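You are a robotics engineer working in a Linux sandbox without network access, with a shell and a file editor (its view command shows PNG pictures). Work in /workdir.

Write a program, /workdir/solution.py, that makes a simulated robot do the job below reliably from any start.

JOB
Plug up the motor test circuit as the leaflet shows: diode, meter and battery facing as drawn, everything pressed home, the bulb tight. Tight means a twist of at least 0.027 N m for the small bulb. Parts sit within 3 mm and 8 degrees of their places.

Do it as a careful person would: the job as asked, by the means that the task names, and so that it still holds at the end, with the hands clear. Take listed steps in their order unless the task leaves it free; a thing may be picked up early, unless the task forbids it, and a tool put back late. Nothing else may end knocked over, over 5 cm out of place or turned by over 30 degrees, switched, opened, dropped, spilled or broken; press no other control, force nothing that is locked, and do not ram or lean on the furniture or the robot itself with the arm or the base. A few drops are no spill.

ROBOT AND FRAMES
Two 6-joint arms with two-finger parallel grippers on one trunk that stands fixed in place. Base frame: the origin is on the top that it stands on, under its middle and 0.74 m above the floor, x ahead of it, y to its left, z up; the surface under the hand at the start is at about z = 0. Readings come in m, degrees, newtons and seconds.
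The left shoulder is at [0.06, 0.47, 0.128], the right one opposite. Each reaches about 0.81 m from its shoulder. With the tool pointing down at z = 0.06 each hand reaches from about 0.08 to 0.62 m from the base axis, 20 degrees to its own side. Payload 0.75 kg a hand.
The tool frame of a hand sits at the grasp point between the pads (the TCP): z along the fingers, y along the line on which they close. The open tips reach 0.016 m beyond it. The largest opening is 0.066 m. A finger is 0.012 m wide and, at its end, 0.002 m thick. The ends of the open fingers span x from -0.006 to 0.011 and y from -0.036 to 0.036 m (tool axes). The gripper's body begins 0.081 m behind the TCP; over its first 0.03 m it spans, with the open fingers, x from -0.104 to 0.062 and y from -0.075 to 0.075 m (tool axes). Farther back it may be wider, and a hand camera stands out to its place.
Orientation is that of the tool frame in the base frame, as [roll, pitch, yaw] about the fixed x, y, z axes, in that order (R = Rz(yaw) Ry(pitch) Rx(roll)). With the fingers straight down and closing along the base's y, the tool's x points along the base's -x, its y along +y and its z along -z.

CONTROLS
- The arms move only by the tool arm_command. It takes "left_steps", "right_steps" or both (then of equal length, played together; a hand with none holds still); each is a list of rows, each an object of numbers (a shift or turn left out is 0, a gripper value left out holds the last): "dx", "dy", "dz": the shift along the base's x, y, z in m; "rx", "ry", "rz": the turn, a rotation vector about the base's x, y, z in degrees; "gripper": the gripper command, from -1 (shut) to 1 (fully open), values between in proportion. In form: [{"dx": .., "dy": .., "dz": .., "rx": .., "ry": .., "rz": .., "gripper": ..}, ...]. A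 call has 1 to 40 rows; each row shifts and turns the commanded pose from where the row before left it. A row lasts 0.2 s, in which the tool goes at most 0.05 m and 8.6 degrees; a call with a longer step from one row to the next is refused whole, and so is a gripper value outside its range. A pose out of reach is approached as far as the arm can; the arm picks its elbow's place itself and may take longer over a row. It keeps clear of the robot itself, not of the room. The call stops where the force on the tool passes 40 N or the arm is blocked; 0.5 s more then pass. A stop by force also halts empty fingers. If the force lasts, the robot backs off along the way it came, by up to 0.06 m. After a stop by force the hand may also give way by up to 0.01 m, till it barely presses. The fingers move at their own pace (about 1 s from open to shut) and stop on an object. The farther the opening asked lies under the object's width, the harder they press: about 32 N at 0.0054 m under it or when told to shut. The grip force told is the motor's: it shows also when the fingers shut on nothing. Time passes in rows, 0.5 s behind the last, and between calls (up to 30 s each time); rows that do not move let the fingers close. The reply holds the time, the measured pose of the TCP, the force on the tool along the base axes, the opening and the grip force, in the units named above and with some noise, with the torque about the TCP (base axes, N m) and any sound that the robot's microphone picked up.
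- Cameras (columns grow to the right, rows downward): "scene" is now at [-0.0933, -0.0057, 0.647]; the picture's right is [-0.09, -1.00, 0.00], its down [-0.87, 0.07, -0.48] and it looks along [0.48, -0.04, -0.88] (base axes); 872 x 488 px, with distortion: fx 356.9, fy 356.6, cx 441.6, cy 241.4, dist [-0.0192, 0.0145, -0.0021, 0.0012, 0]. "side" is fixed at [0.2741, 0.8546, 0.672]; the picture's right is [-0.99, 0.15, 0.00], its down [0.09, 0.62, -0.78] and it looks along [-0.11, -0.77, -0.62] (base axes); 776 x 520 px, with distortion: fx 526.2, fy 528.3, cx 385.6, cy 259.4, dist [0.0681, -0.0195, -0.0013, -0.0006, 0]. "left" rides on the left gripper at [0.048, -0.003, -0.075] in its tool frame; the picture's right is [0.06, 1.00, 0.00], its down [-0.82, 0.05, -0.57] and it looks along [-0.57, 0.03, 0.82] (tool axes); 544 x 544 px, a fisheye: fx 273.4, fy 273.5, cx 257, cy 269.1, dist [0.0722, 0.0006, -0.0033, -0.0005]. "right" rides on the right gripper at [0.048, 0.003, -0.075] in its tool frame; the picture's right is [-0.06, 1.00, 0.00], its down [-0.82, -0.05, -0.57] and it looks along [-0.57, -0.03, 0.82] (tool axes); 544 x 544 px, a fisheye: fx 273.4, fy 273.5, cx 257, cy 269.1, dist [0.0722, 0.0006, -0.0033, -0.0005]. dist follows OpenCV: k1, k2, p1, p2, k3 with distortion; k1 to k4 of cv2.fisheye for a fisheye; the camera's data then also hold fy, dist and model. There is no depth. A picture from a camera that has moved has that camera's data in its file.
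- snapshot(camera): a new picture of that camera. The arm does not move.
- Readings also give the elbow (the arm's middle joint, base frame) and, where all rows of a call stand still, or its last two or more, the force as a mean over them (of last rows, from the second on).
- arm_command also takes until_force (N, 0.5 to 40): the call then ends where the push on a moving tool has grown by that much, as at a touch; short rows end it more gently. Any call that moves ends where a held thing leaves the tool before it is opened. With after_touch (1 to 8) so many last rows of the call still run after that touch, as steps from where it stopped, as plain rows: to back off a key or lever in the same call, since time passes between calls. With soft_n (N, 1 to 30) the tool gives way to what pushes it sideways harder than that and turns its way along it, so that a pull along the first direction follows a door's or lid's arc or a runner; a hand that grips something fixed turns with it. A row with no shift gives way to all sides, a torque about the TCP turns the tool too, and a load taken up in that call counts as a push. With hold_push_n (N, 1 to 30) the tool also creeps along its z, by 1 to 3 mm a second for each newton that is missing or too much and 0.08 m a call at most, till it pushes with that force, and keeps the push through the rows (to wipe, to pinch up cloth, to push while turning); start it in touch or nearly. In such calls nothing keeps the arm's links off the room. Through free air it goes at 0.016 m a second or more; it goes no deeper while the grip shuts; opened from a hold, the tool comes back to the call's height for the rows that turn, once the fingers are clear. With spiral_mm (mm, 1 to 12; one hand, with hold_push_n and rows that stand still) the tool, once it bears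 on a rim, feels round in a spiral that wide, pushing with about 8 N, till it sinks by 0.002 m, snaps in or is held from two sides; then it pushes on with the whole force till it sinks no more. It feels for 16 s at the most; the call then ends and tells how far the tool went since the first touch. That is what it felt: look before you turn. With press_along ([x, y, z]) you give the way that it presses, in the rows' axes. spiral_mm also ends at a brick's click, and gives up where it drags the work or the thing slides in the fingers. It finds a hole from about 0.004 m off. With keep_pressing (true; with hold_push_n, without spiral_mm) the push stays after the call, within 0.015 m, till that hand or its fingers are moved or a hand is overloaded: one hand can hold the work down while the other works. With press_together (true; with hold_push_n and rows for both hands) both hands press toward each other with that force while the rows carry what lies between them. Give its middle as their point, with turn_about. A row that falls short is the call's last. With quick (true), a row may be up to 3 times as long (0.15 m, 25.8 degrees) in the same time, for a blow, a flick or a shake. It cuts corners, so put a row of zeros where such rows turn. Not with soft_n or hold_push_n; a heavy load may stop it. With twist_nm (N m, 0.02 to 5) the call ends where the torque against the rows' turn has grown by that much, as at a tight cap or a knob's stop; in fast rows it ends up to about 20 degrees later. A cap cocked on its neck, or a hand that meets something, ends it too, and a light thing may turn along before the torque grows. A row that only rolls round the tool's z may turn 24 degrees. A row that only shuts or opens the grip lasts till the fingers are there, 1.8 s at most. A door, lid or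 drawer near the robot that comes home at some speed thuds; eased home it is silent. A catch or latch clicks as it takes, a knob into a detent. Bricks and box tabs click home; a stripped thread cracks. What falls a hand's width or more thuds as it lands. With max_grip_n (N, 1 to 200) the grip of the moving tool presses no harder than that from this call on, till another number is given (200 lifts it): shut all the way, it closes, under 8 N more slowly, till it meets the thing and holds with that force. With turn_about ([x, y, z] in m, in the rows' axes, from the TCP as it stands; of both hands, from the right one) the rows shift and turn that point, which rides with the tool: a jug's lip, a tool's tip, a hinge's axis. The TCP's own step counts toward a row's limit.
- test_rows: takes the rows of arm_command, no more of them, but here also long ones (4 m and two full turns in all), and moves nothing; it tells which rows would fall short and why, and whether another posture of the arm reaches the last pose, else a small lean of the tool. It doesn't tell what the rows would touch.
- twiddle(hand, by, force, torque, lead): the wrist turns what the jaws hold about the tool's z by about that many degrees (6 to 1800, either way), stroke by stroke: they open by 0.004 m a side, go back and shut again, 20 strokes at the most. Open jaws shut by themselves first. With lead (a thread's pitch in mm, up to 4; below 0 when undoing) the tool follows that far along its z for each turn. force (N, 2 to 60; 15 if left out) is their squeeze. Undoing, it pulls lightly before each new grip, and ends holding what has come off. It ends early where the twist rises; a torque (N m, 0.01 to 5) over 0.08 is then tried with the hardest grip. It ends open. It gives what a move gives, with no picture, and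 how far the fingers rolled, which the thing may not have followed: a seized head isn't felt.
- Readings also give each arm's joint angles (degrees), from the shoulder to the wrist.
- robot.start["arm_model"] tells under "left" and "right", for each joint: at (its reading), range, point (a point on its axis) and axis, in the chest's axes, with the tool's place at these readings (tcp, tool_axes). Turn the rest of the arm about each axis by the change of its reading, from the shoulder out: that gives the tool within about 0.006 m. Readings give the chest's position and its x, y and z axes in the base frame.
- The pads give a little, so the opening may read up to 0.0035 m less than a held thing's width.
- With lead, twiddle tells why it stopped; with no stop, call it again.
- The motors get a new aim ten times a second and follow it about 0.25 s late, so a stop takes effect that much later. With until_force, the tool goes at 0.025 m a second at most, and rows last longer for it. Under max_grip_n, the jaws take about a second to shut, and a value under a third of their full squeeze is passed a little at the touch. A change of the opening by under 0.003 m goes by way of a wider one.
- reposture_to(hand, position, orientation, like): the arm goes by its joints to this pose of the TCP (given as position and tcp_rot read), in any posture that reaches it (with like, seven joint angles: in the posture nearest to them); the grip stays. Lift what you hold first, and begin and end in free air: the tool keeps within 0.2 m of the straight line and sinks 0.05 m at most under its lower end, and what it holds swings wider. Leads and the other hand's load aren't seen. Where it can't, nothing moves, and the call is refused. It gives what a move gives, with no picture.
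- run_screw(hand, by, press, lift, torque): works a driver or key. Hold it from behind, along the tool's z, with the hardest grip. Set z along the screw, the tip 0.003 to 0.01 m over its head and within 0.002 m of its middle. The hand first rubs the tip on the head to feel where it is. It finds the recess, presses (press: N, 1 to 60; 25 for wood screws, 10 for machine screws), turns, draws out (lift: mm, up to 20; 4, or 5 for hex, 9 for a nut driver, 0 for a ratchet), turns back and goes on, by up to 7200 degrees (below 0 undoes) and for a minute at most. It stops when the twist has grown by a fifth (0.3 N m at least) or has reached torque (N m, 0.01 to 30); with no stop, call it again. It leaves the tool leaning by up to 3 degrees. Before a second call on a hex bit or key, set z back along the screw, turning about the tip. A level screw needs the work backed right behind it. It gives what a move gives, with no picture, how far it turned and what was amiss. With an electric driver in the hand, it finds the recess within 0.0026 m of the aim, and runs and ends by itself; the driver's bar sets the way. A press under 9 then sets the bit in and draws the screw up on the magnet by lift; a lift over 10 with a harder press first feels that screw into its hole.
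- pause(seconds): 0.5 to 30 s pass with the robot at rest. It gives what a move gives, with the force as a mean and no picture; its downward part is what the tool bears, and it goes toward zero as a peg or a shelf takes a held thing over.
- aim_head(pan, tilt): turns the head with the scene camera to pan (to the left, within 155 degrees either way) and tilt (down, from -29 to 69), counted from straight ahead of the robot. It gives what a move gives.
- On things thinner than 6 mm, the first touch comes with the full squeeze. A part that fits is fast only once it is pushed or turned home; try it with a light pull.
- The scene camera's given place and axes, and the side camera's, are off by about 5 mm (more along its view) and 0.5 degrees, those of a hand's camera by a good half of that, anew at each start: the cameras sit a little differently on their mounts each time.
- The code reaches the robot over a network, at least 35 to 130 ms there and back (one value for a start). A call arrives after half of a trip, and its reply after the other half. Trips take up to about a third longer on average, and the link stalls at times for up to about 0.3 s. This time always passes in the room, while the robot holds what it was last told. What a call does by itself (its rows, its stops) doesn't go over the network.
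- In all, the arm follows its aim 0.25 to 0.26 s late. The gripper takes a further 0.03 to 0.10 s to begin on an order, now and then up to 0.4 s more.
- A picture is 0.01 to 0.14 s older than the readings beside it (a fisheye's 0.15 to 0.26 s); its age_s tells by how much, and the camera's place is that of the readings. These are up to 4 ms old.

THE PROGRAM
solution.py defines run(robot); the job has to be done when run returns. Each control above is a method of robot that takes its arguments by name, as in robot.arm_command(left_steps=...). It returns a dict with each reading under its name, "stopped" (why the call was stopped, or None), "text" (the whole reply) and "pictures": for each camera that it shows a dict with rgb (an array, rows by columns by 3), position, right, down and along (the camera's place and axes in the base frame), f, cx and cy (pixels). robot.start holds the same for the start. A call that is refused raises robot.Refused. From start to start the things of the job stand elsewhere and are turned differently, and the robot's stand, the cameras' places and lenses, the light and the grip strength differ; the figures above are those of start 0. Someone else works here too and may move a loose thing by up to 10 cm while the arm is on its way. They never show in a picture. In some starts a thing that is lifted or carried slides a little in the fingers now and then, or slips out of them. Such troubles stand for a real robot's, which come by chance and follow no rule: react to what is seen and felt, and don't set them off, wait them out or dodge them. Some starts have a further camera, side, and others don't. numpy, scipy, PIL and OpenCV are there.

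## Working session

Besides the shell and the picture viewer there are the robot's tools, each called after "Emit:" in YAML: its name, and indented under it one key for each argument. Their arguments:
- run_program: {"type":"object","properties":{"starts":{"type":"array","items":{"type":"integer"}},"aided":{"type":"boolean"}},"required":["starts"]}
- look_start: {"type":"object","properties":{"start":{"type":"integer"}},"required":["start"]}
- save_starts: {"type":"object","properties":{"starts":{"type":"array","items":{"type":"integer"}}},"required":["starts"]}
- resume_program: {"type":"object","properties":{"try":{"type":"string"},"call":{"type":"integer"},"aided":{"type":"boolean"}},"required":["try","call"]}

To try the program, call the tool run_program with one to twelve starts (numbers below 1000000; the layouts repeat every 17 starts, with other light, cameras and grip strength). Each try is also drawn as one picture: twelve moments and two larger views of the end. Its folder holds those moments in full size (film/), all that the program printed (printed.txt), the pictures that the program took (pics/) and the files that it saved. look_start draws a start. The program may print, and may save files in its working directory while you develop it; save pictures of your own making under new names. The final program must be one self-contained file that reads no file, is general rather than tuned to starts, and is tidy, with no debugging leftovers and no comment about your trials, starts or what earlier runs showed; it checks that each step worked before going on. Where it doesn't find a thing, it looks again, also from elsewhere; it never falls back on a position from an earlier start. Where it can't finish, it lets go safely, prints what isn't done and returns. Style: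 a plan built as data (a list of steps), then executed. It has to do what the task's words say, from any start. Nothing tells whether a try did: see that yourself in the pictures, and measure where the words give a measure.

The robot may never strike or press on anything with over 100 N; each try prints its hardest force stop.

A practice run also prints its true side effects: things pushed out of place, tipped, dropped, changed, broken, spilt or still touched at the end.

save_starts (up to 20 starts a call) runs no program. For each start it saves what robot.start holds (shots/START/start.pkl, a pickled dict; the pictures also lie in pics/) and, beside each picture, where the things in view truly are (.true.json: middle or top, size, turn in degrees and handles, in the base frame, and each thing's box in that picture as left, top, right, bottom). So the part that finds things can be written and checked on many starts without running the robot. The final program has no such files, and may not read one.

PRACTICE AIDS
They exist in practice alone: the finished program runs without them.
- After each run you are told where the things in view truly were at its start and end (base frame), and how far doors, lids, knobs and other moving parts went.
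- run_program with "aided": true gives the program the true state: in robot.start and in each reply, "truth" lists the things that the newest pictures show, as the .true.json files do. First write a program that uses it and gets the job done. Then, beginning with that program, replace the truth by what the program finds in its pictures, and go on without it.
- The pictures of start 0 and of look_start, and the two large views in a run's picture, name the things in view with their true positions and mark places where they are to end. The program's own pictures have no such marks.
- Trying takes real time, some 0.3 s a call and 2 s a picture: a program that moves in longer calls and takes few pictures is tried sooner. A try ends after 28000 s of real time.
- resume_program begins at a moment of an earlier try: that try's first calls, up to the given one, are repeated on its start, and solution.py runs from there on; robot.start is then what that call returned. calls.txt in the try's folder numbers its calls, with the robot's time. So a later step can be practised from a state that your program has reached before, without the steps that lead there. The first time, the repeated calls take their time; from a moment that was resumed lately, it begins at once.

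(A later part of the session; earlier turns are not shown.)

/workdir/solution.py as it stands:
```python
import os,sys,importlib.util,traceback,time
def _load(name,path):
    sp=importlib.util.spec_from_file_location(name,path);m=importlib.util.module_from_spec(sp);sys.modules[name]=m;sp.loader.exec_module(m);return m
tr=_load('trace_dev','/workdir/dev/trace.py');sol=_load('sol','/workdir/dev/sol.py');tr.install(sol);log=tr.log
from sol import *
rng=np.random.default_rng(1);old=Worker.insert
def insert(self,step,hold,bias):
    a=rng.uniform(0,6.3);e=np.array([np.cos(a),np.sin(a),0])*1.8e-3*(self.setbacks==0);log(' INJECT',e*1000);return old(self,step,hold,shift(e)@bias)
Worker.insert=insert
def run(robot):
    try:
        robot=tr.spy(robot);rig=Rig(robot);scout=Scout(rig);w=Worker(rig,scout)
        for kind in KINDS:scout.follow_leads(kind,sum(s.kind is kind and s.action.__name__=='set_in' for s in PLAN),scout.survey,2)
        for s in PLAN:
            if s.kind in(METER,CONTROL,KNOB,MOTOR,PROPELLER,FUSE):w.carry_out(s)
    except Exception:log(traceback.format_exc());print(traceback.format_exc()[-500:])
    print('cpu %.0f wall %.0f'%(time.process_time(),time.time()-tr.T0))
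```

```bash
cd /workdir; for s in 44 34 35 47; do echo "== $s"; grep "=====\|INJECT\| bear \|SETBACK\|heard\|soft\| spread.*moved" runs/026_start$s/trace.txt | awk '/bear/{p=3} /=====|SETBACK|INJECT/{print;next} /heard/{next} /bear/{print;next} /spread/{if(p>0){print;p=0}}' | sed 's/set_in//; s/cpu.*//; s/open.*part//' | cut -c1-130; done
```

```text
== 44
128 226.9 =====  meter 0 0 
185 329.8  INJECT [-1.8 -0.1  0. ]
190 336.0   bear right 2 {} - went [ 0.8 -0.5 -3.8] [ 0.9 -0.7 -0.4]  z 49.2
191 342.0   bear right 22 {'spiral_mm': 3.0} snap went [  0.8   0.8 -12.8] [ 2.4 -0.3  0.3]  z 36.4
192 343.0   spread right 47.0 -> 46.9 moved [-0.   0.   0.1] [ 0.3 -0.2 -0.1]
194 344.8 =====  speed control 2 3 
205 360.9  INJECT [ 1.7 -0.5  0. ]
209 366.6   bear right 2 {} - went [-0.3 -0.2 -1.2] [-0.  -0.1 -0. ]  z 50.5
210 375.8   bear right 22 {'spiral_mm': 3.0} snap went [ -1.5   1.2 -14.9] [-0.3 -0.8  0. ]  z 35.7
211 376.7   spread right 49.0 -> 49.0 moved [0. 0. 0.] [-0.   0.   0.1]
213 378.5 =====  fuse 2 1 
239 422.6  INJECT [1.1 1.4 0. ]
243 428.3   bear left 2 {} - went [ 0.4 -2.3 -1.8] [-0.4 -0.   0. ]  z 48.4
247 438.1   bear left 22 {'spiral_mm': 3.0} snap went [  0.4  -5.2 -15. ] [-0.9  0.1 -0. ]  z 34.8
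248 439.1   spread left 33.0 -> 32.9 moved [0. 0. 0.] [-0.  -0.   0.1]
250 440.8 =====  knob 2 3 
262 459.0  INJECT [ 1.7 -0.5  0. ]
268 466.5   bear left 2 {} - went [ 0.7 -3.3 -2.4] [-2.3 -0.6  0.2]  z 67.4
272 473.9   bear left 22 {'spiral_mm': 2.0} snap went [  2.1  -5.  -19.9] [-2.6 -0.8  0.1]  z 50.2
273 474.9   spread left 34.6 -> 35.0 moved [-0.2  0.3  0.1] [0. 0. 0.]
275 476.7 =====  motor 0 1 
303 527.4  INJECT [-0.7  1.7  0. ]
307 533.2   bear left 2 {} - went [ 0.6 -0.8 -5.7] [-0.4 -0.1  0. ]  z 45.8
308 536.7   bear left 22 {'spiral_mm': 3.0} snap went [  0.3  -0.8 -10.4] [-0.4 -0.2 -0.3]  z 35.4
309 537.7   spread left 51.1 -> 51.1 moved [-0.4 -1.1  0.4] [-0.  -0.   0.1]
311 539.5 =====  propeller 0 1 
323 563.9  INJECT [-1.6  0.8  0. ]
328 570.4   bear right 2 {} - went [-0.2 -1.  -0.6] [ 0.8 -0.6 -0.2]  z 103.2
329 575.0   bear right 15 {'spiral_mm': 2.0} snap went [ 2.  -1.6 -8.4] [ 1.8 -1.5 -0.1]  z 95.1
330 576.0   spread right 62.4 -> 62.3 moved [ 0.   0.1 -0. ] [-0.5 -1.  -0.1]
== 34
138 232.9 =====  meter 0 0 
201 335.6  INJECT [-1.8 -0.1  0. ]
205 341.1   bear right 2 {} - went [ 1.8 -0.1 -9.3] [ 1.  -0.6 -0.2]  z 42.5
206 344.1   bear right 22 {} snap went [ 0.4  1.6 -7.5] [ 2.8 -0.9 -0.1]  z 35.7
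208 347.6   spread right 47.0 -> 46.9 moved [-0.1 -0.  -0. ] [0.  0.  0.1]
210 349.4 =====  speed control 2 3 
238 399.0  INJECT [ 1.7 -0.5  0. ]
243 405.1   bear left 2 {} - went [-0.  -0.4  0. ] [-1.1 -0.6  0.2]  z 50.3
244 411.3   bear left 22 {'spiral_mm': 3.0} snap went [ -1.   -0.2 -14.7] [-3.6 -0.9  0.3]  z 36.0
245 412.4   spread left 43.0 -> 43.0 moved [0. 0. 0.] [0.  0.  0.1]
247 414.2 =====  fuse 2 1 
276 467.5  INJECT [1.1 1.4 0. ]
280 472.9   bear right 2 {} - went [-0.  -0.  -0.2] [ 0.9 -0.4  0. ]  z 50.1
281 481.3   bear right 22 {'spiral_mm': 3.0} snap went [ -1.2  -2.5 -14.7] [ 3.3 -1.   0.4]  z 35.6
282 482.7   spread right 33.0 -> 32.9 moved [-0.   0.   0.1] [-0.  -0.1 -0.1]
284 484.4 =====  knob 2 3 
297 505.2  INJECT [ 1.7 -0.5  0. ]
301 511.0   bear right 2 {} - went [-0.4  0.7 -4.9] [ 0.2  0.1 -0.1]  z 65.8
302 513.5   bear right 22 {'spiral_mm': 2.0} snap went [-1.3  0.8 -8.8] [ 0.4  0.  -0.2]  z 57.0
303 514.4   spread right 34.6 -> 34.7 moved [0.1 0.  0. ] [-0.   0.   0.1]
305 516.1 =====  motor 0 1 
331 559.0  INJECT [-0.7  1.7  0. ]
335 564.4   bear left 2 {} - went [ 0.7 -0.8 -9.5] [-0.3 -0.1  0.1]  z 43.5
336 567.4   bear left 22 {} snap went [ 0.1 -0.3 -9.1] [-0.7 -0.5 -0.1]  z 34.4
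338 570.1   spread left 47.1 -> 46.9 moved [ 1.7  1.2 -0.4] [ 0.   0.1 -0.1]
340 571.8 =====  propeller 0 1 
352 599.5  INJECT [-1.6  0.8  0. ]
357 605.9   bear right 2 {} - went [ 0.3  1.2 -0.9] [ 1.1 -0.7 -0. ]  z 103.6
358 617.8   bear right 15 {'spiral_mm': 2.0} snap went [ 0.7 -4.5 -7.4] [ 2.3 -1.8  0.1]  z 96.8
359 619.6   spread right 62.4 -> 62.1 moved [-0.   0.   0.1] [ 1.7 -0.6 -0.4]
== 35
132 223.6 =====  meter 0 0 
144 251.4  INJECT [-1.8 -0.1  0. ]
148 257.2   bear left 2 {} - went [ 0.9 -0.7 -1.2] [-1.  -0.7  0.2]  z 49.1
149 261.8   bear left 22 {'spiral_mm': 3.0} snap went [  0.9   0.4 -12.8] [-1.2 -1.1 -0.4]  z 36.4
150 263.1   spread left 59.0 -> 58.9 moved [0.5 0.4 0.1] [0.1 0.1 0.1]
152 264.9 =====  speed control 2 3 
201 345.7  INJECT [ 1.7 -0.5  0. ]
205 351.1   bear right 2 {} - went [-0.2 -0.2 -1.1] [0.  0.  0.1]  z 50.0
206 368.3   bear right 22 {'spiral_mm': 3.0} - went [ 0.4  3.5 -0.7] [ 0.5 -0.4  0.8]  z 49.4
208 370.0 SETBACK it did not go in
212 378.5  INJECT [0. 0. 0.]
216 384.0   bear right 2 {} - went [ 0.2  0.1 -4.4] [ 0.1 -0.2  0. ]  z 46.2
217 387.9   bear right 22 {'spiral_mm': 3.5} snap went [  0.3   0.2 -10. ] [ 0.1 -0.1  0.1]  z 36.1
218 388.8   spread right 43.0 -> 42.9 moved [0. 0. 0.] [-0.   1.2 -0.2]
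220 390.6 =====  fuse 2 1 
249 437.4  INJECT [ 1.7 -0.5  0. ]
253 442.5   bear right 2 {} - went [-0.5 -0.  -0.9] [ 0.  -0.1  0. ]  z 49.8
254 447.9   bear right 22 {'spiral_mm': 3.0} snap went [ -1.7   1.2 -14. ] [ 0.  -0.2 -0.1]  z 35.8
255 449.1   spread right 33.0 -> 32.9 moved [-0.  -0.   0.1] [ 0.1  0.1 -0. ]
257 450.8 =====  knob 2 3 
269 474.6  INJECT [-0.7  1.7  0. ]
273 479.9   bear left 2 {} - went [ 1.3 -0.8 -6.5] [-0.5 -0.3 -0. ]  z 63.4
274 482.8   bear left 22 {} snap went [ 1.6 -4.4 -8.2] [-2.2 -0.9 -0.2]  z 55.3
276 486.7   spread left 34.6 -> 35.0 moved [-0.2 -0.3  0.4] [-0.1  0.1 -0. ]
278 488.5 =====  motor 0 1 
309 543.8  INJECT [-1.6  0.8  0. ]
314 550.1   bear left 2 {} - went [ 1.3 -1.1 -6.3] [-0.4 -0.2 -0. ]  z 45.6
315 553.5   bear left 22 {'spiral_mm': 3.0} snap went [ -0.1   0.2 -10. ] [-0.3 -0.1 -0. ]  z 35.6
316 554.4   spread left 47.0 -> 47.1 moved [ 0.1 -0.1 -0.1] [0. 0. 0.]
318 556.2 =====  propeller 0 1 
330 577.5  INJECT [ 0.9 -1.6  0. ]
334 583.1   bear right 2 {} - went [ 0.   0.8 -2.2] [ 0.1 -0.2  0.2]  z 101.5
335 584.9   bear right 15 {'spiral_mm': 2.0} snap went [-0.7 -0.2 -5.6] [ 0.2 -0.2  0.3]  z 95.9
336 585.9   spread right 62.4 -> 62.1 moved [-0.  -0.   0.1] [-0.5  0.2 -0. ]
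== 47
128 221.2 =====  meter 0 0 
140 247.9  INJECT [-1.8 -0.1  0. ]
145 254.5   bear left 2 {} - went [ 1.2 -3.6 -1.7] [-0.6 -0.7 -0.1]  z 50.1
149 264.0   bear left 22 {'spiral_mm': 3.0} snap went [  3.6  -4.6 -18. ] [-0.6 -0.9 -0.5]  z 35.3
150 265.0   spread left 59.0 -> 59.1 moved [0.1 0.1 0.1] [0. 0. 0.]
152 266.7 =====  speed control 2 3 
165 291.4  INJECT [ 1.7 -0.5  0. ]
170 298.0   bear right 2 {} - went [ 1.5  1.4 -0.4] [ 0.4 -0.1 -0.2]  z 50.3
171 313.6   bear right 22 {'spiral_mm': 3.0} snap went [ -2.3  -0.1 -14.9] [ 1.4 -1.2  0.8]  z 35.6
172 314.8   spread right 49.0 -> 49.1 moved [-0.  -0.   0.1] [-0.  -0.   0.1]
174 316.5 =====  fuse 2 1 
186 343.0  INJECT [1.1 1.4 0. ]
190 348.6   bear left 2 {} - went [-0.6 -0.9 -4.4] [-0.1  0.1 -0. ]  z 46.6
191 352.4   bear left 22 {'spiral_mm': 3.0} snap went [ -0.4  -0.7 -11.6] [-0.9 -0.5 -0. ]  z 35.0
192 353.4   spread left 49.0 -> 48.9 moved [-0.  -0.8 -0.1] [0. 0. 0.]
194 355.1 =====  knob 2 3 
206 376.0  INJECT [ 1.7 -0.5  0. ]
210 381.7   bear left 2 {} - went [-0.8 -0.5 -4.6] [-1.4 -0.4 -0.1]  z 65.6
211 386.2   bear left 22 {'spiral_mm': 2.0} snap went [  2.9  -2.8 -11.7] [-2.9 -2.8  0.1]  z 54.8
212 387.2   spread left 34.6 -> 34.8 moved [-0.4  0.1 -0.4] [-0.   0.1  0. ]
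214 389.0 =====  motor 0 1 
243 442.6  INJECT [-0.7  1.7  0. ]
247 448.6   bear left 2 {} - went [ 0.   1.  -2.8] [ 0.1  0.1 -0. ]  z 49.4
248 453.6   bear left 22 {'spiral_mm': 3.0} snap went [  0.3  -3.5 -14.3] [-0.4  0.2 -0.3]  z 35.1
249 454.6   spread left 47.0 -> 47.3 moved [ 0.3  0.  -1.6] [0.  0.  0.1]
251 456.3 =====  propeller 0 1 
263 481.9  INJECT [-1.6  0.8  0. ]
268 488.3   bear right 2 {} - went [ 0.5  0.5 -0.5] [ 1.  -0.8 -0.1]  z 103.5
269 498.2   bear right 15 {'spiral_mm': 2.0} snap went [ 1.7 -2.1 -8.6] [ 2.4 -2.  -0.1]  z 95.5
270 499.2   spread right 62.4 -> 62.1 moved [0. 0. 0.] [ 0.8 -0.   0.4]
```

```bash
cd /workdir/dev; cat build.py; wc -l src/*; cat full.py; ls /workdir/runs | tail -20
```

```text
import glob,sys
src=''.join(open(f).read() for f in sorted(glob.glob('/workdir/dev/src/*.py'))).rstrip()+'\n'
open('/workdir/dev/sol.py','w').write(src)
if len(sys.argv)>1:open('/workdir/solution.py','w').write(src)
   121 src/10_head.py
   197 src/20_body.py
   115 src/30_parts.py
    37 src/35_hand.py
   435 src/40_vision.py
   261 src/50_arm.py
   146 src/55_calib.py
    50 src/58_survey.py
   153 src/60_space.py
   230 src/70_grasp.py
   148 src/75_scout.py
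   375 src/80_job.py
    73 src/90_plan.py
  2341 total
import sys,importlib.util,traceback,time
def _load(name,path):
    sp=importlib.util.spec_from_file_location(name,path);m=importlib.util.module_from_spec(sp);sys.modules[name]=m;sp.loader.exec_module(m);return m
tr=_load('trace_dev','/workdir/dev/trace.py');sol=_load('sol','/workdir/dev/sol.py');tr.install(sol);log=tr.log
from sol import *
def run(robot):
    try:sol.run(tr.spy(robot))
    except Exception:log(traceback.format_exc());print(traceback.format_exc()[-500:])
    print('cpu %.0f wall %.0f'%(time.process_time(),time.time()-tr.T0))
023_start31
023_start32
023_start33
024_start0
025_start34
025_start35
025_start36
025_start37
025_start38
025_start41
025_start43
025_start44
025_start45
025_start47
025_start49
025_start50
026_start34
026_start35
026_start44
026_start47
```

```bash
cd /workdir/dev; cat src/10_head* src/20_body* src/30_parts* src/35_hand*
```

```text
"""Plugs up the motor test circuit in the order of its leaflet.

The arms are first calibrated against the sockets of the board.  Each part is then found by
its colour, measured by fitting its model to pictures of the hand cameras, picked up, passed
from hand to hand until it is held the right way up, set in its place and pressed home.
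Poses are 4 x 4 matrices in the bench frame: the table top under the middle of the board,
x ahead, y to the left, z up.  Lengths are in metres, those of the models in millimetres.
"""
import copy
import itertools
from contextlib import contextmanager, suppress
from dataclasses import dataclass, field, replace
from functools import cache, cached_property

import cv2
import numpy as np
from scipy.ndimage import gaussian_filter
from scipy.optimize import least_squares
from scipy.spatial import ConvexHull
from scipy.spatial.transform import Rotation

MM = 0.001
DEG = np.pi / 180
HANDS = ("left", "right")
OTHER = {"left": "right", "right": "left"}
X, Y, Z = np.eye(3)
inverse = np.linalg.inv


class Setback(Exception):
    """Something did not go as meant; the step can be begun again."""


# ---------------------------------------------------------------- poses

def turn(vector):
    return cv2.Rodrigues(np.asarray(vector, float))[0]


def turn_vector(rotation):
    return Rotation.from_matrix(rotation[:3, :3]).as_rotvec()


def pose(rotation=np.eye(3), place=(0, 0, 0)):
    matrix = np.eye(4)
    matrix[:3, :3], matrix[:3, 3] = rotation, place
    return matrix


def shift(places):
    matrices = np.zeros(np.shape(places)[:-1] + (4, 4)) + np.eye(4)
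    matrices[..., :3, 3] = places
    return matrices


def apply(matrices, points):
    origins = matrices[..., None, :3, 3] if matrices.ndim > 2 else matrices[:3, 3]
    return points @ np.swapaxes(matrices[..., :3, :3], -1, -2) + origins


def about(axis, angles):
    """The poses turned by each of the angles about the x, y or z axis."""
    matrices = np.zeros(np.shape(angles) + (4, 4)) + np.eye(4)
    i, j = (np.argmax(axis) + 1) % 3, (np.argmax(axis) + 2) % 3
    matrices[..., i, i] = matrices[..., j, j] = np.cos(angles)
    matrices[..., j, i], matrices[..., i, j] = np.sin(angles), -np.sin(angles)
    return matrices


def products(*choices):
    """All products of one pose out of each of the choices, in their order."""
    poses = np.eye(4)[None]
    for choice in choices:
        poses = (poses[:, None] @ np.reshape(choice, (1, -1, 4, 4))).reshape(-1, 4, 4)
    return poses


def unit(vectors):
    return vectors / np.maximum(np.linalg.norm(vectors, axis=-1, keepdims=True), 1e-12)


def axes_from(z, y):
    """The rotation with this z axis, and its y axis as near to the given one as can be."""
    z = unit(np.asarray(z, float))
    y = unit(y - z * (y @ z))
    return np.array([np.cross(y, z), y, z]).T


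def nudge(vector):
    """The pose of a shift (first three numbers) and a turn (last three)."""
    return pose(turn(vector[3:]), vector[:3])


def as_vector(matrix):
    return np.r_[matrix[:3, 3], turn_vector(matrix)]


def angle(a, b):
    return np.arccos(np.clip((np.sum(a[..., :3, :3] * b[..., :3, :3], (-2, -1)) - 1) / 2, -1, 1))


def distance(a, b):
    return np.linalg.norm(a[..., :3, 3] - b[..., :3, 3], axis=-1)


def between(a, b, share):
    rotation = turn(share * turn_vector(b[:3, :3] @ a[:3, :3].T)) @ a[:3, :3]
    return pose(rotation, a[:3, 3] + share * (b[:3, 3] - a[:3, 3]))


def sphere(count):
    """Directions spread evenly all round."""
    z = 1 - (2 * np.arange(count) + 1) / count
    around = np.arange(count) * np.pi * (3 - np.sqrt(5))
    return np.c_[np.sqrt(1 - z * z) * np.cos(around), np.sqrt(1 - z * z) * np.sin(around), z]


def lattice(*axes):
    return np.stack(np.meshgrid(*axes, indexing="ij"), -1).reshape(-1, len(axes))


# ---------------------------------------------------------------- solid models

@dataclass
class Piece:
    """A convex solid: a stack of rings of corners, anticlockwise and from the bottom up."""
    rings: np.ndarray
    colour: str = ""
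    bevel: float = 0.0


def stack(*floors, colour="", bevel=0.0):
    rings = [[(x, y, z) for x, y in outline] for outline, z in floors]
    return Piece(np.array(rings, float) * MM, colour, bevel * MM)


def prism(outline, bottom, top, colour="", bevel=0.0):
    return stack((outline, bottom), (outline, top), colour=colour, bevel=bevel)


def rectangle(length, width, x=0.0, y=0.0):
    return [(x + i * length / 2, y + j * width / 2) for i, j in ((-1, -1), (1, -1), (1, 1), (-1, 1))]


def box(length, width, bottom, top, colour="", x=0.0, y=0.0, bevel=0.0):
    return prism(rectangle(length, width, x, y), bottom, top, colour, bevel)


def lathe(profile, colour="", x=0.0, y=0.0, sides=16):
    around = (np.arange(sides) + 0.5) * 2 * np.pi / sides
    rings = [np.c_[x + r * np.cos(around), y + r * np.sin(around), np.full(sides, z)] for r, z in profile]
    return Piece(np.array(rings) * MM, colour)


def mark(outline, level, colour="white"):
    return prism(outline, level, level + 0.1, colour)


def moved(piece, matrix):
    return Piece(apply(matrix, piece.rings), piece.colour, piece.bevel)


SIGHTS = sphere(300)


class Solid:
    """A union of convex pieces, given by the planes of their faces and each piece's first face."""

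    def __init__(self, normals, levels, firsts):
        self.normals, self.levels, self.firsts = normals, levels, firsts

    def gaps(self, points):
        """How far the points lie outside the solid; below zero inside."""
        heights = self.normals @ points.reshape(-1, 3).T - self.levels[:, None]
        tops = [heights[a:b].max(0) for a, b in zip(self.firsts, [*self.firsts[1:], None])]
        return np.min(tops, 0).reshape(points.shape[:-1])

    def hits(self, eye, points, margin=0.0):
        """Where the rays from the eye enter each piece, as a share of the way to the points."""
        slopes = (points - eye) @ self.normals.T
        shares = (self.levels + margin - self.normals @ eye) / np.where(slopes == 0, 1e-12, slopes)
        enter = np.maximum.reduceat(np.where(slopes < 0, shares, -np.inf), self.firsts, axis=-1)
        leave = np.minimum.reduceat(np.where(slopes >= 0, shares, np.inf), self.firsts, axis=-1)
        return np.where((enter < leave) & (leave > 0), enter, np.inf)

    def at(self, place):
        normals = self.normals @ place[:3, :3].T
        return Solid(normals, self.levels + normals @ place[:3, 3], self.firsts)

    def only(self, keep):
        counts = np.diff([*self.firsts, len(self.levels)])
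        faces = np.repeat(keep, counts)
        return Solid(self.normals[faces], self.levels[faces], np.cumsum(counts[keep]) - counts[keep])

    def near(self, point, radius):
        """Those of the pieces that come within the radius of the point, and at least one."""
        gaps = np.maximum.reduceat(self.normals @ point - self.levels, self.firsts)
        return self.only(gaps <= max(radius, gaps.min()))

    def beside(self, point):
        """The pieces round the point that are neither under it nor over it."""
        return self.only(np.isinf(self.hits(point + Z, point[None])[0])).near(point, 0.08)


def joined(solids):
    starts = np.cumsum([0] + [len(solid.levels) for solid in solids])
    return Solid(np.vstack([solid.normals for solid in solids]), np.hstack([solid.levels for solid in solids]),
                 np.hstack([solid.firsts + start for solid, start in zip(solids, starts)]))


class Body(Solid):
    """A solid with colours, and with points strewn over its edges and faces."""

    def __init__(self, *pieces, spacing=1.5 * MM):
        self.pieces, self.spacing = pieces, spacing
        self.faces = [(index, corners) for index, piece in enumerate(pieces) for corners in self.facets(piece)]
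        normals = unit(np.array([np.cross(c, np.roll(c, -1, 0)).sum(0) for _, c in self.faces]))
        super().__init__(normals, np.array([np.max(c @ n) for (_, c), n in zip(self.faces, normals)]),
                         np.searchsorted([index for index, _ in self.faces], np.arange(len(pieces))))
        self.corners = np.vstack([piece.rings.reshape(-1, 3) for piece in pieces])
        self.colours = np.array([piece.colour for piece in pieces] + [""])
        self.bevels = np.array([piece.bevel for piece in pieces])
        self.middle = (self.corners.min(0) + self.corners.max(0)) / 2
        self.radius = np.linalg.norm(self.corners - self.middle, axis=1).max()

    @staticmethod
    def facets(piece):
        rings = piece.rings
        yield rings[0, ::-1]
        yield rings[-1]
        for low, high in zip(rings, rings[1:]):
            for i in range(len(low)):
                yield np.array([low[i - 1], low[i], high[i], high[i - 1]])

    def first_piece(self, eye, points):
        """The piece that the eye sees in the direction of each point, or -1."""
        shares = self.hits(eye, points)
        return np.where(np.isfinite(shares.min(-1)), shares.argmin(-1), -1)

    @cached_property
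    def cloud(self):
        """Points all over the body, to test it against other solids."""
        return np.vstack([self.corners, self.edges[0], self.skin[0]])

    @cached_property
    def edges(self):
        """Points on the edges: place, direction, the two faces' normals, piece and length."""
        waiting, rows = {}, []
        for (index, corners), normal in zip(self.faces, self.normals):
            for a, b in zip(corners, np.roll(corners, -1, 0)):
                other = waiting.pop((index, b.tobytes(), a.tobytes()), None)
                length = np.linalg.norm(b - a)
                if other is None:
                    waiting[index, a.tobytes(), b.tobytes()] = normal
                elif length > 0.3 * MM:
                    count = max(1, round(length / self.spacing))
                    rows += [np.r_[a + (b - a) * (i + 0.5) / count, (b - a) / length, normal, other, index,
                                   length / count] for i in range(count)]
        rows = np.array(rows)
        return rows[:, 0:3], rows[:, 3:6], rows[:, 6:9], rows[:, 9:12], rows[:, 12].astype(int), rows[:, 13]

    def outline(self, eye):
        """The edges seen from the eye: points, outward directions, whether on a rim, lengths, colours."""
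        points, along, first, second, piece, length = self.edges
        sight = unit(points - eye)
        facing = np.sum(first * sight, 1), np.sum(second * sight, 1)
        rim = (facing[0] < 0) != (facing[1] < 0)
        fold = (np.maximum(*facing) < -0.12) & (np.sum(first * second, 1) < 0.6)
        across = np.cross(along, sight)
        slant = np.linalg.norm(across, axis=1)
        keep = (rim | fold) & (slant > 0.3)
        points, piece, rim, ridge, length = (a[keep] for a in (points, piece, rim, first + second, length * slant))
        out = unit(across[keep] * np.sum(across[keep] * ridge, 1, keepdims=True))
        bevel = self.bevels[piece, None]
        points = points + bevel * (np.where(rim[:, None], out, unit(ridge)) - 1.25 * ridge)
        inner, outer = (self.first_piece(eye, points + side * out) for side in (-0.45 * MM, 0.45 * MM + bevel))
        keep = (inner == piece) & np.where(rim, self.colours[outer] != self.colours[piece], outer == piece)
        return points[keep], out[keep], rim[keep], length[keep] / MM, self.colours[piece[keep]]

    @cached_property
    def skin(self):
        """Points on the open faces: place, normal, piece and area."""
        rows = []
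        for index, piece in enumerate(self.pieces):
            fans = [(c[0], c[i], c[i + 1]) for j, c in self.faces if j == index for i in range(1, len(c) - 1)]
            a, b, c = np.array(fans).transpose(1, 0, 2)
            normals = np.cross(b - a, c - a)
            areas = np.linalg.norm(normals, axis=1) / 2
            count = int(np.clip(areas.sum() / (2 * self.spacing) ** 2, 24, 320))
            k = np.arange(count) + 0.5
            fan = np.searchsorted(np.cumsum(areas), k * areas.sum() / count)
            u, v = k * 0.754878 % 1, k * 0.569840 % 1
            u, v = np.where(u + v > 1, [1 - u, 1 - v], [u, v])[..., None]
            places = a[fan] + u * (b - a)[fan] + v * (c - a)[fan]
            rows.append(np.c_[places, unit(normals[fan]), np.full(count, index), np.full(count, areas.sum() / count)])
        rows = np.vstack(rows)
        rows = rows[self.gaps(rows[:, :3] + 0.05 * MM * rows[:, 3:6]) > 0]
        return rows[:, 0:3], rows[:, 3:6], rows[:, 6].astype(int), rows[:, 7]

    @cached_property
    def exposure(self):
        """For each of the SIGHTS, the area that each point of the skin shows."""
        places, normals, _, areas = self.skin
        free = [self.hits(self.middle + 0.15 * d, places + 0.05 * MM * normals).min(1) > 0.9999 for d in SIGHTS]
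        return (np.maximum(SIGHTS @ normals.T, 0) * areas / MM ** 2 * free).astype(np.float32)

    @cached_property
    def sketches(self):
        """For each of the SIGHTS, some points of the outline with outward directions and weights."""
        rows = []
        for direction in SIGHTS:
            points, out, rim, length, colour = self.outline(self.middle + 0.15 * direction)
            weight = np.cumsum(length * np.where(rim, 1, 0.5) * np.where(colour == "steel", 0.7, 1))
            chosen = np.searchsorted(weight, (np.arange(80) + 0.5) * weight[-1] / 80)
            rows.append(np.c_[points[chosen], out[chosen], np.full(80, weight[-1] / 80)])
        return np.float32(rows)


# ---------------------------------------------------------------- the parts

@dataclass(eq=False)
class Kind:
    """A sort of part.  Its origin is in the middle of the face on which it sits, z up.

    The squeeze is the grip that it bears, and the give how far the fingers may shut past its measure.
    """
    name: str
    body: Body
    core: np.ndarray
    symmetry: int = 2
    squeeze: float = 200
    give: float = 4.5 * MM

    @property
    def colour(self):
        return self.body.pieces[0].colour

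    @property
    def chief_colours(self):
        return {"meter": ("teal", "white"), "battery": ("orange", "label")}.get(self.name, (self.colour,))

    @property
    def reach(self):
        return np.linalg.norm(self.body.corners - self.core, axis=1).max()

    @property
    def girth(self):
        """The mean size of the first and chief piece."""
        return max(np.ptp(self.body.pieces[0].rings, axis=(0, 1)).mean(), self.body.radius * 0.7)

    @cached_property
    def attitudes(self):
        """Rotations that cover all ways in which the part can lie."""
        spins = np.arange(0, 360 / self.symmetry, 18) if self.symmetry else [0]
        return np.array([axes_from(d, Z) @ turn(spin * DEG * Z) for d in sphere(130) for spin in spins])

    @cached_property
    def resting(self):
        """The rotations in which the part can lie on a level surface."""
        ups = [X, Z, -Z]
        if self.symmetry:
            hull = ConvexHull(self.body.corners)
            a, b, c = hull.points[hull.simplices].transpose(1, 0, 2)
            areas = np.linalg.norm(np.cross(b - a, c - a), axis=1) / 2
            ups += [-X, Y, -Y]
            for i in np.argsort(-areas):
                up = -hull.equations[i, :3]
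                if areas[i] > 150 * MM ** 2 and abs(up[0]) < 0.1 and np.max(np.array(ups) @ up) < np.cos(4 * DEG):
                    ups.append(up)
        return np.array([turn(yaw * DEG * Z) @ axes_from(up, np.roll(up, 1) + 0.1).T
                         for up in ups for yaw in range(0, 360, 10 if self.symmetry or up[0] else 360)])


def plug(name, length, width, height, colour, *more, symmetry=2, core=None):
    pins = [lathe([(0.7, -13.8), (1.75, -11), (1.75, 0)], "steel", x=x, sides=10) for x in (-9.5, 9.5)]
    body = Body(box(length, width, 0, height, colour, bevel=0.8), *pins, *more)
    return Kind(name, body, (core or height / 2) * MM * Z, symmetry)


def blade(bearing):
    around = np.arange(14) * 2 * np.pi / 14
    outline = np.c_[18.9 + 15.5 * np.cos(around), 12.1 * np.sin(around) * (1 + 0.1 * np.cos(around))]
    return moved(prism(outline, -0.4, 0.4, "lime"), about(Z, bearing * DEG) @ shift(3.75 * MM * Z) @ about(X, 20 * DEG))


LINK = plug("link", 32, 14, 22, "black", mark(rectangle(26, 1.4), 22))
DIODE = plug("diode", 36, 20, 22, "blue", mark(rectangle(9, 1.8, x=-10.5), 22),
             mark([(-6, -6.5), (5, 0), (-6, 6.5)], 22), mark(rectangle(2.6, 13, x=6.3), 22),
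             mark(rectangle(7.4, 1.8, x=11.3), 22), symmetry=1)
RESISTOR = plug("resistor", 36, 20, 22, "purple", mark(rectangle(16, 8), 22),
                mark(rectangle(7, 1.8, x=-11.5), 22), mark(rectangle(7, 1.8, x=11.5), 22))
FUSE = plug("fuse", 36, 20, 22, "green", mark(rectangle(30, 1.8), 22),
            *[mark(rectangle(16, 1.4, y=y), 22) for y in (-3.6, 3.6)],
            *[mark(rectangle(1.4, 5.8, x=x), 22) for x in (-7.3, 7.3)])
METER = plug("meter", 46, 34, 24, "teal", mark(rectangle(40.5, 21, y=3.7), 24), symmetry=1)
HOLDER = plug("bulb holder", 36, 20, 14, "white", lathe([(7, 14), (7, 26)], "brass"))
CONTROL = plug("speed control", 36, 30, 20, "yellow", lathe([(3, 20), (3, 29), (1.8, 32)], "steel", sides=12))
MOTOR = plug("motor", 38, 34, 14, "red", lathe([(14, 14), (14, 52)], "steel", sides=24),
             lathe([(5, 52), (5, 54)], "steel", sides=12), lathe([(1, 54), (1, 66)], "steel", sides=8))
BATTERY = plug("battery", 56, 30, 12, "orange", box(45, 26, 12, 29, "label", x=-1.5, bevel=1.0),
               mark(rectangle(12.6, 24.6, x=-17.1), 29, "black"), mark(rectangle(2.4, 24.6, x=19.2), 29, "black"),
               lathe([(5.6, 29), (5.6, 29.1)], "cream", x=11.5, y=-4.2),
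               *[box(3.4, 7, 17, 24, "steel", x=22.7, y=y) for y in (-6.3, 6.3)], symmetry=1, core=13)
BULB = Kind("bulb", Body(lathe([(7.5, 0), (7.7, 9), (6.6, 14.5), (3.2, 19)], "cream", sides=20),
                         lathe([(3, -9), (4.2, -7.5), (4.2, 0)], "steel", sides=12)), 9 * MM * Z, 0, 18)
KNOB = Kind("knob", Body(lathe([(10.9, 0), (10.9, 13), (9.9, 15)], "black", sides=24),
                         lathe([(7.7, 15), (7.7, 15.1)], "steel", sides=24)), 7.5 * MM * Z, 0)
PROPELLER = Kind("propeller", Body(lathe([(6, 0), (6, 6), (5, 8.5), (3.5, 10.5)], "lime"), *map(blade, (0, 120, 240))),
                 5 * MM * Z, 3, give=12 * MM)
# From the easiest to tell apart to the hardest.
KINDS = [METER, CONTROL, RESISTOR, BATTERY, MOTOR, PROPELLER, FUSE, DIODE, HOLDER, BULB, LINK, KNOB]
# Where both fingertips can press on a part: how far apart, and how high up.
SHOULDERS = {LINK: (14, 22), DIODE: (16, 22), RESISTOR: (16, 22), FUSE: (16, 22), METER: (22, 24), HOLDER: (24, 14),
             CONTROL: (24, 20), MOTOR: (17, 52), BATTERY: (22, 29), KNOB: (8, 15), PROPELLER: (0, 10.5)}

# ---------------------------------------------------------------- the bench

BOARD_TOP = 36 * MM
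SOCKETS = lattice([56, 0, -56], [108, 36, -36, -108], [36]).reshape(3, 4, 3) * MM
BLOCKS = lattice([90, 20, -50], [-320, -230, 230, 320], [28]) * MM
FIXTURE = Body(box(290, 740, -20, 12, x=-13), box(180, 300, 0, 36), box(192, 84, 0, 26), box(60, 314, 0, 26),
               *[box(22, 40, 0, z, x=x, y=y) for x, y, z in BLOCKS / MM],
               lathe([(11, 0), (11, 26)], x=-120, y=230, sides=8), box(3000, 3000, -100, 0))
WALL = -660 * MM
# The leaflet on its stand, a keep-out bank for whatever lies on either side of it, and the wall on the right.
BACKDROP = Body(stack((rectangle(215, 430, x=272), 0), (rectangle(55, 430, x=345), 275)),
                stack((rectangle(270, 1300, x=365), 0), (rectangle(240, 1300, x=380), 110)),
                box(3000, 400, 0, 2000, y=WALL / MM - 200))
# The camera's pole and the feet of the arms, in the robot's base frame.
STANDS = Body(lathe([(55, 0), (55, 25)], sides=8), lathe([(25, 0), (25, 700)], sides=8),
              *[lathe([(r, 0), (r, top)], x=60, y=y, sides=8) for y in (-470, 470) for r, top in ((110, 8), (72, 165))])


# ---------------------------------------------------------------- the hands

WIDEST = 66 * MM
TIP = np.array([2.75, 0, 16]) * MM
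TIP_WIDTH = 11.5 * MM


def finger(side):
    """A finger in the tool's frame, with the hand shut: a wedge that grows from its tip."""
    sections = ((-45, -10, 23, 24), (16, -3, 8.5, 2))
    wedge = stack(*[(rectangle(high - low, thick, (low + high) / 2, side * thick / 2), z)
                    for z, low, high, thick in sections])
    return Body(wedge, box(46, 26, -81, -42, x=11, y=side * 13), spacing=4 * MM)


FINGERS = {side: finger(side) for side in (-1, 1)}
PALM = Body(box(70, 150, -125, -78, x=5), box(106, 56, -135, -78, x=-53), box(34, 36, -110, -65, x=47),
            box(90, 90, -235, -125), spacing=14 * MM)
LIMB = Body(box(70, 70, 40, 335), spacing=35 * MM)


def finger_solid(opening):
    return joined([body.at(shift(side * opening / 2 * Y)) for side, body in FINGERS.items()])


def hand_solid(opening):
    return joined([finger_solid(opening), PALM])


def finger_cloud(opening):
    return np.vstack([body.cloud + side * opening / 2 * Y for side, body in FINGERS.items()])


def hand_cloud(opening):
    return np.vstack([finger_cloud(opening), PALM.cloud])
```

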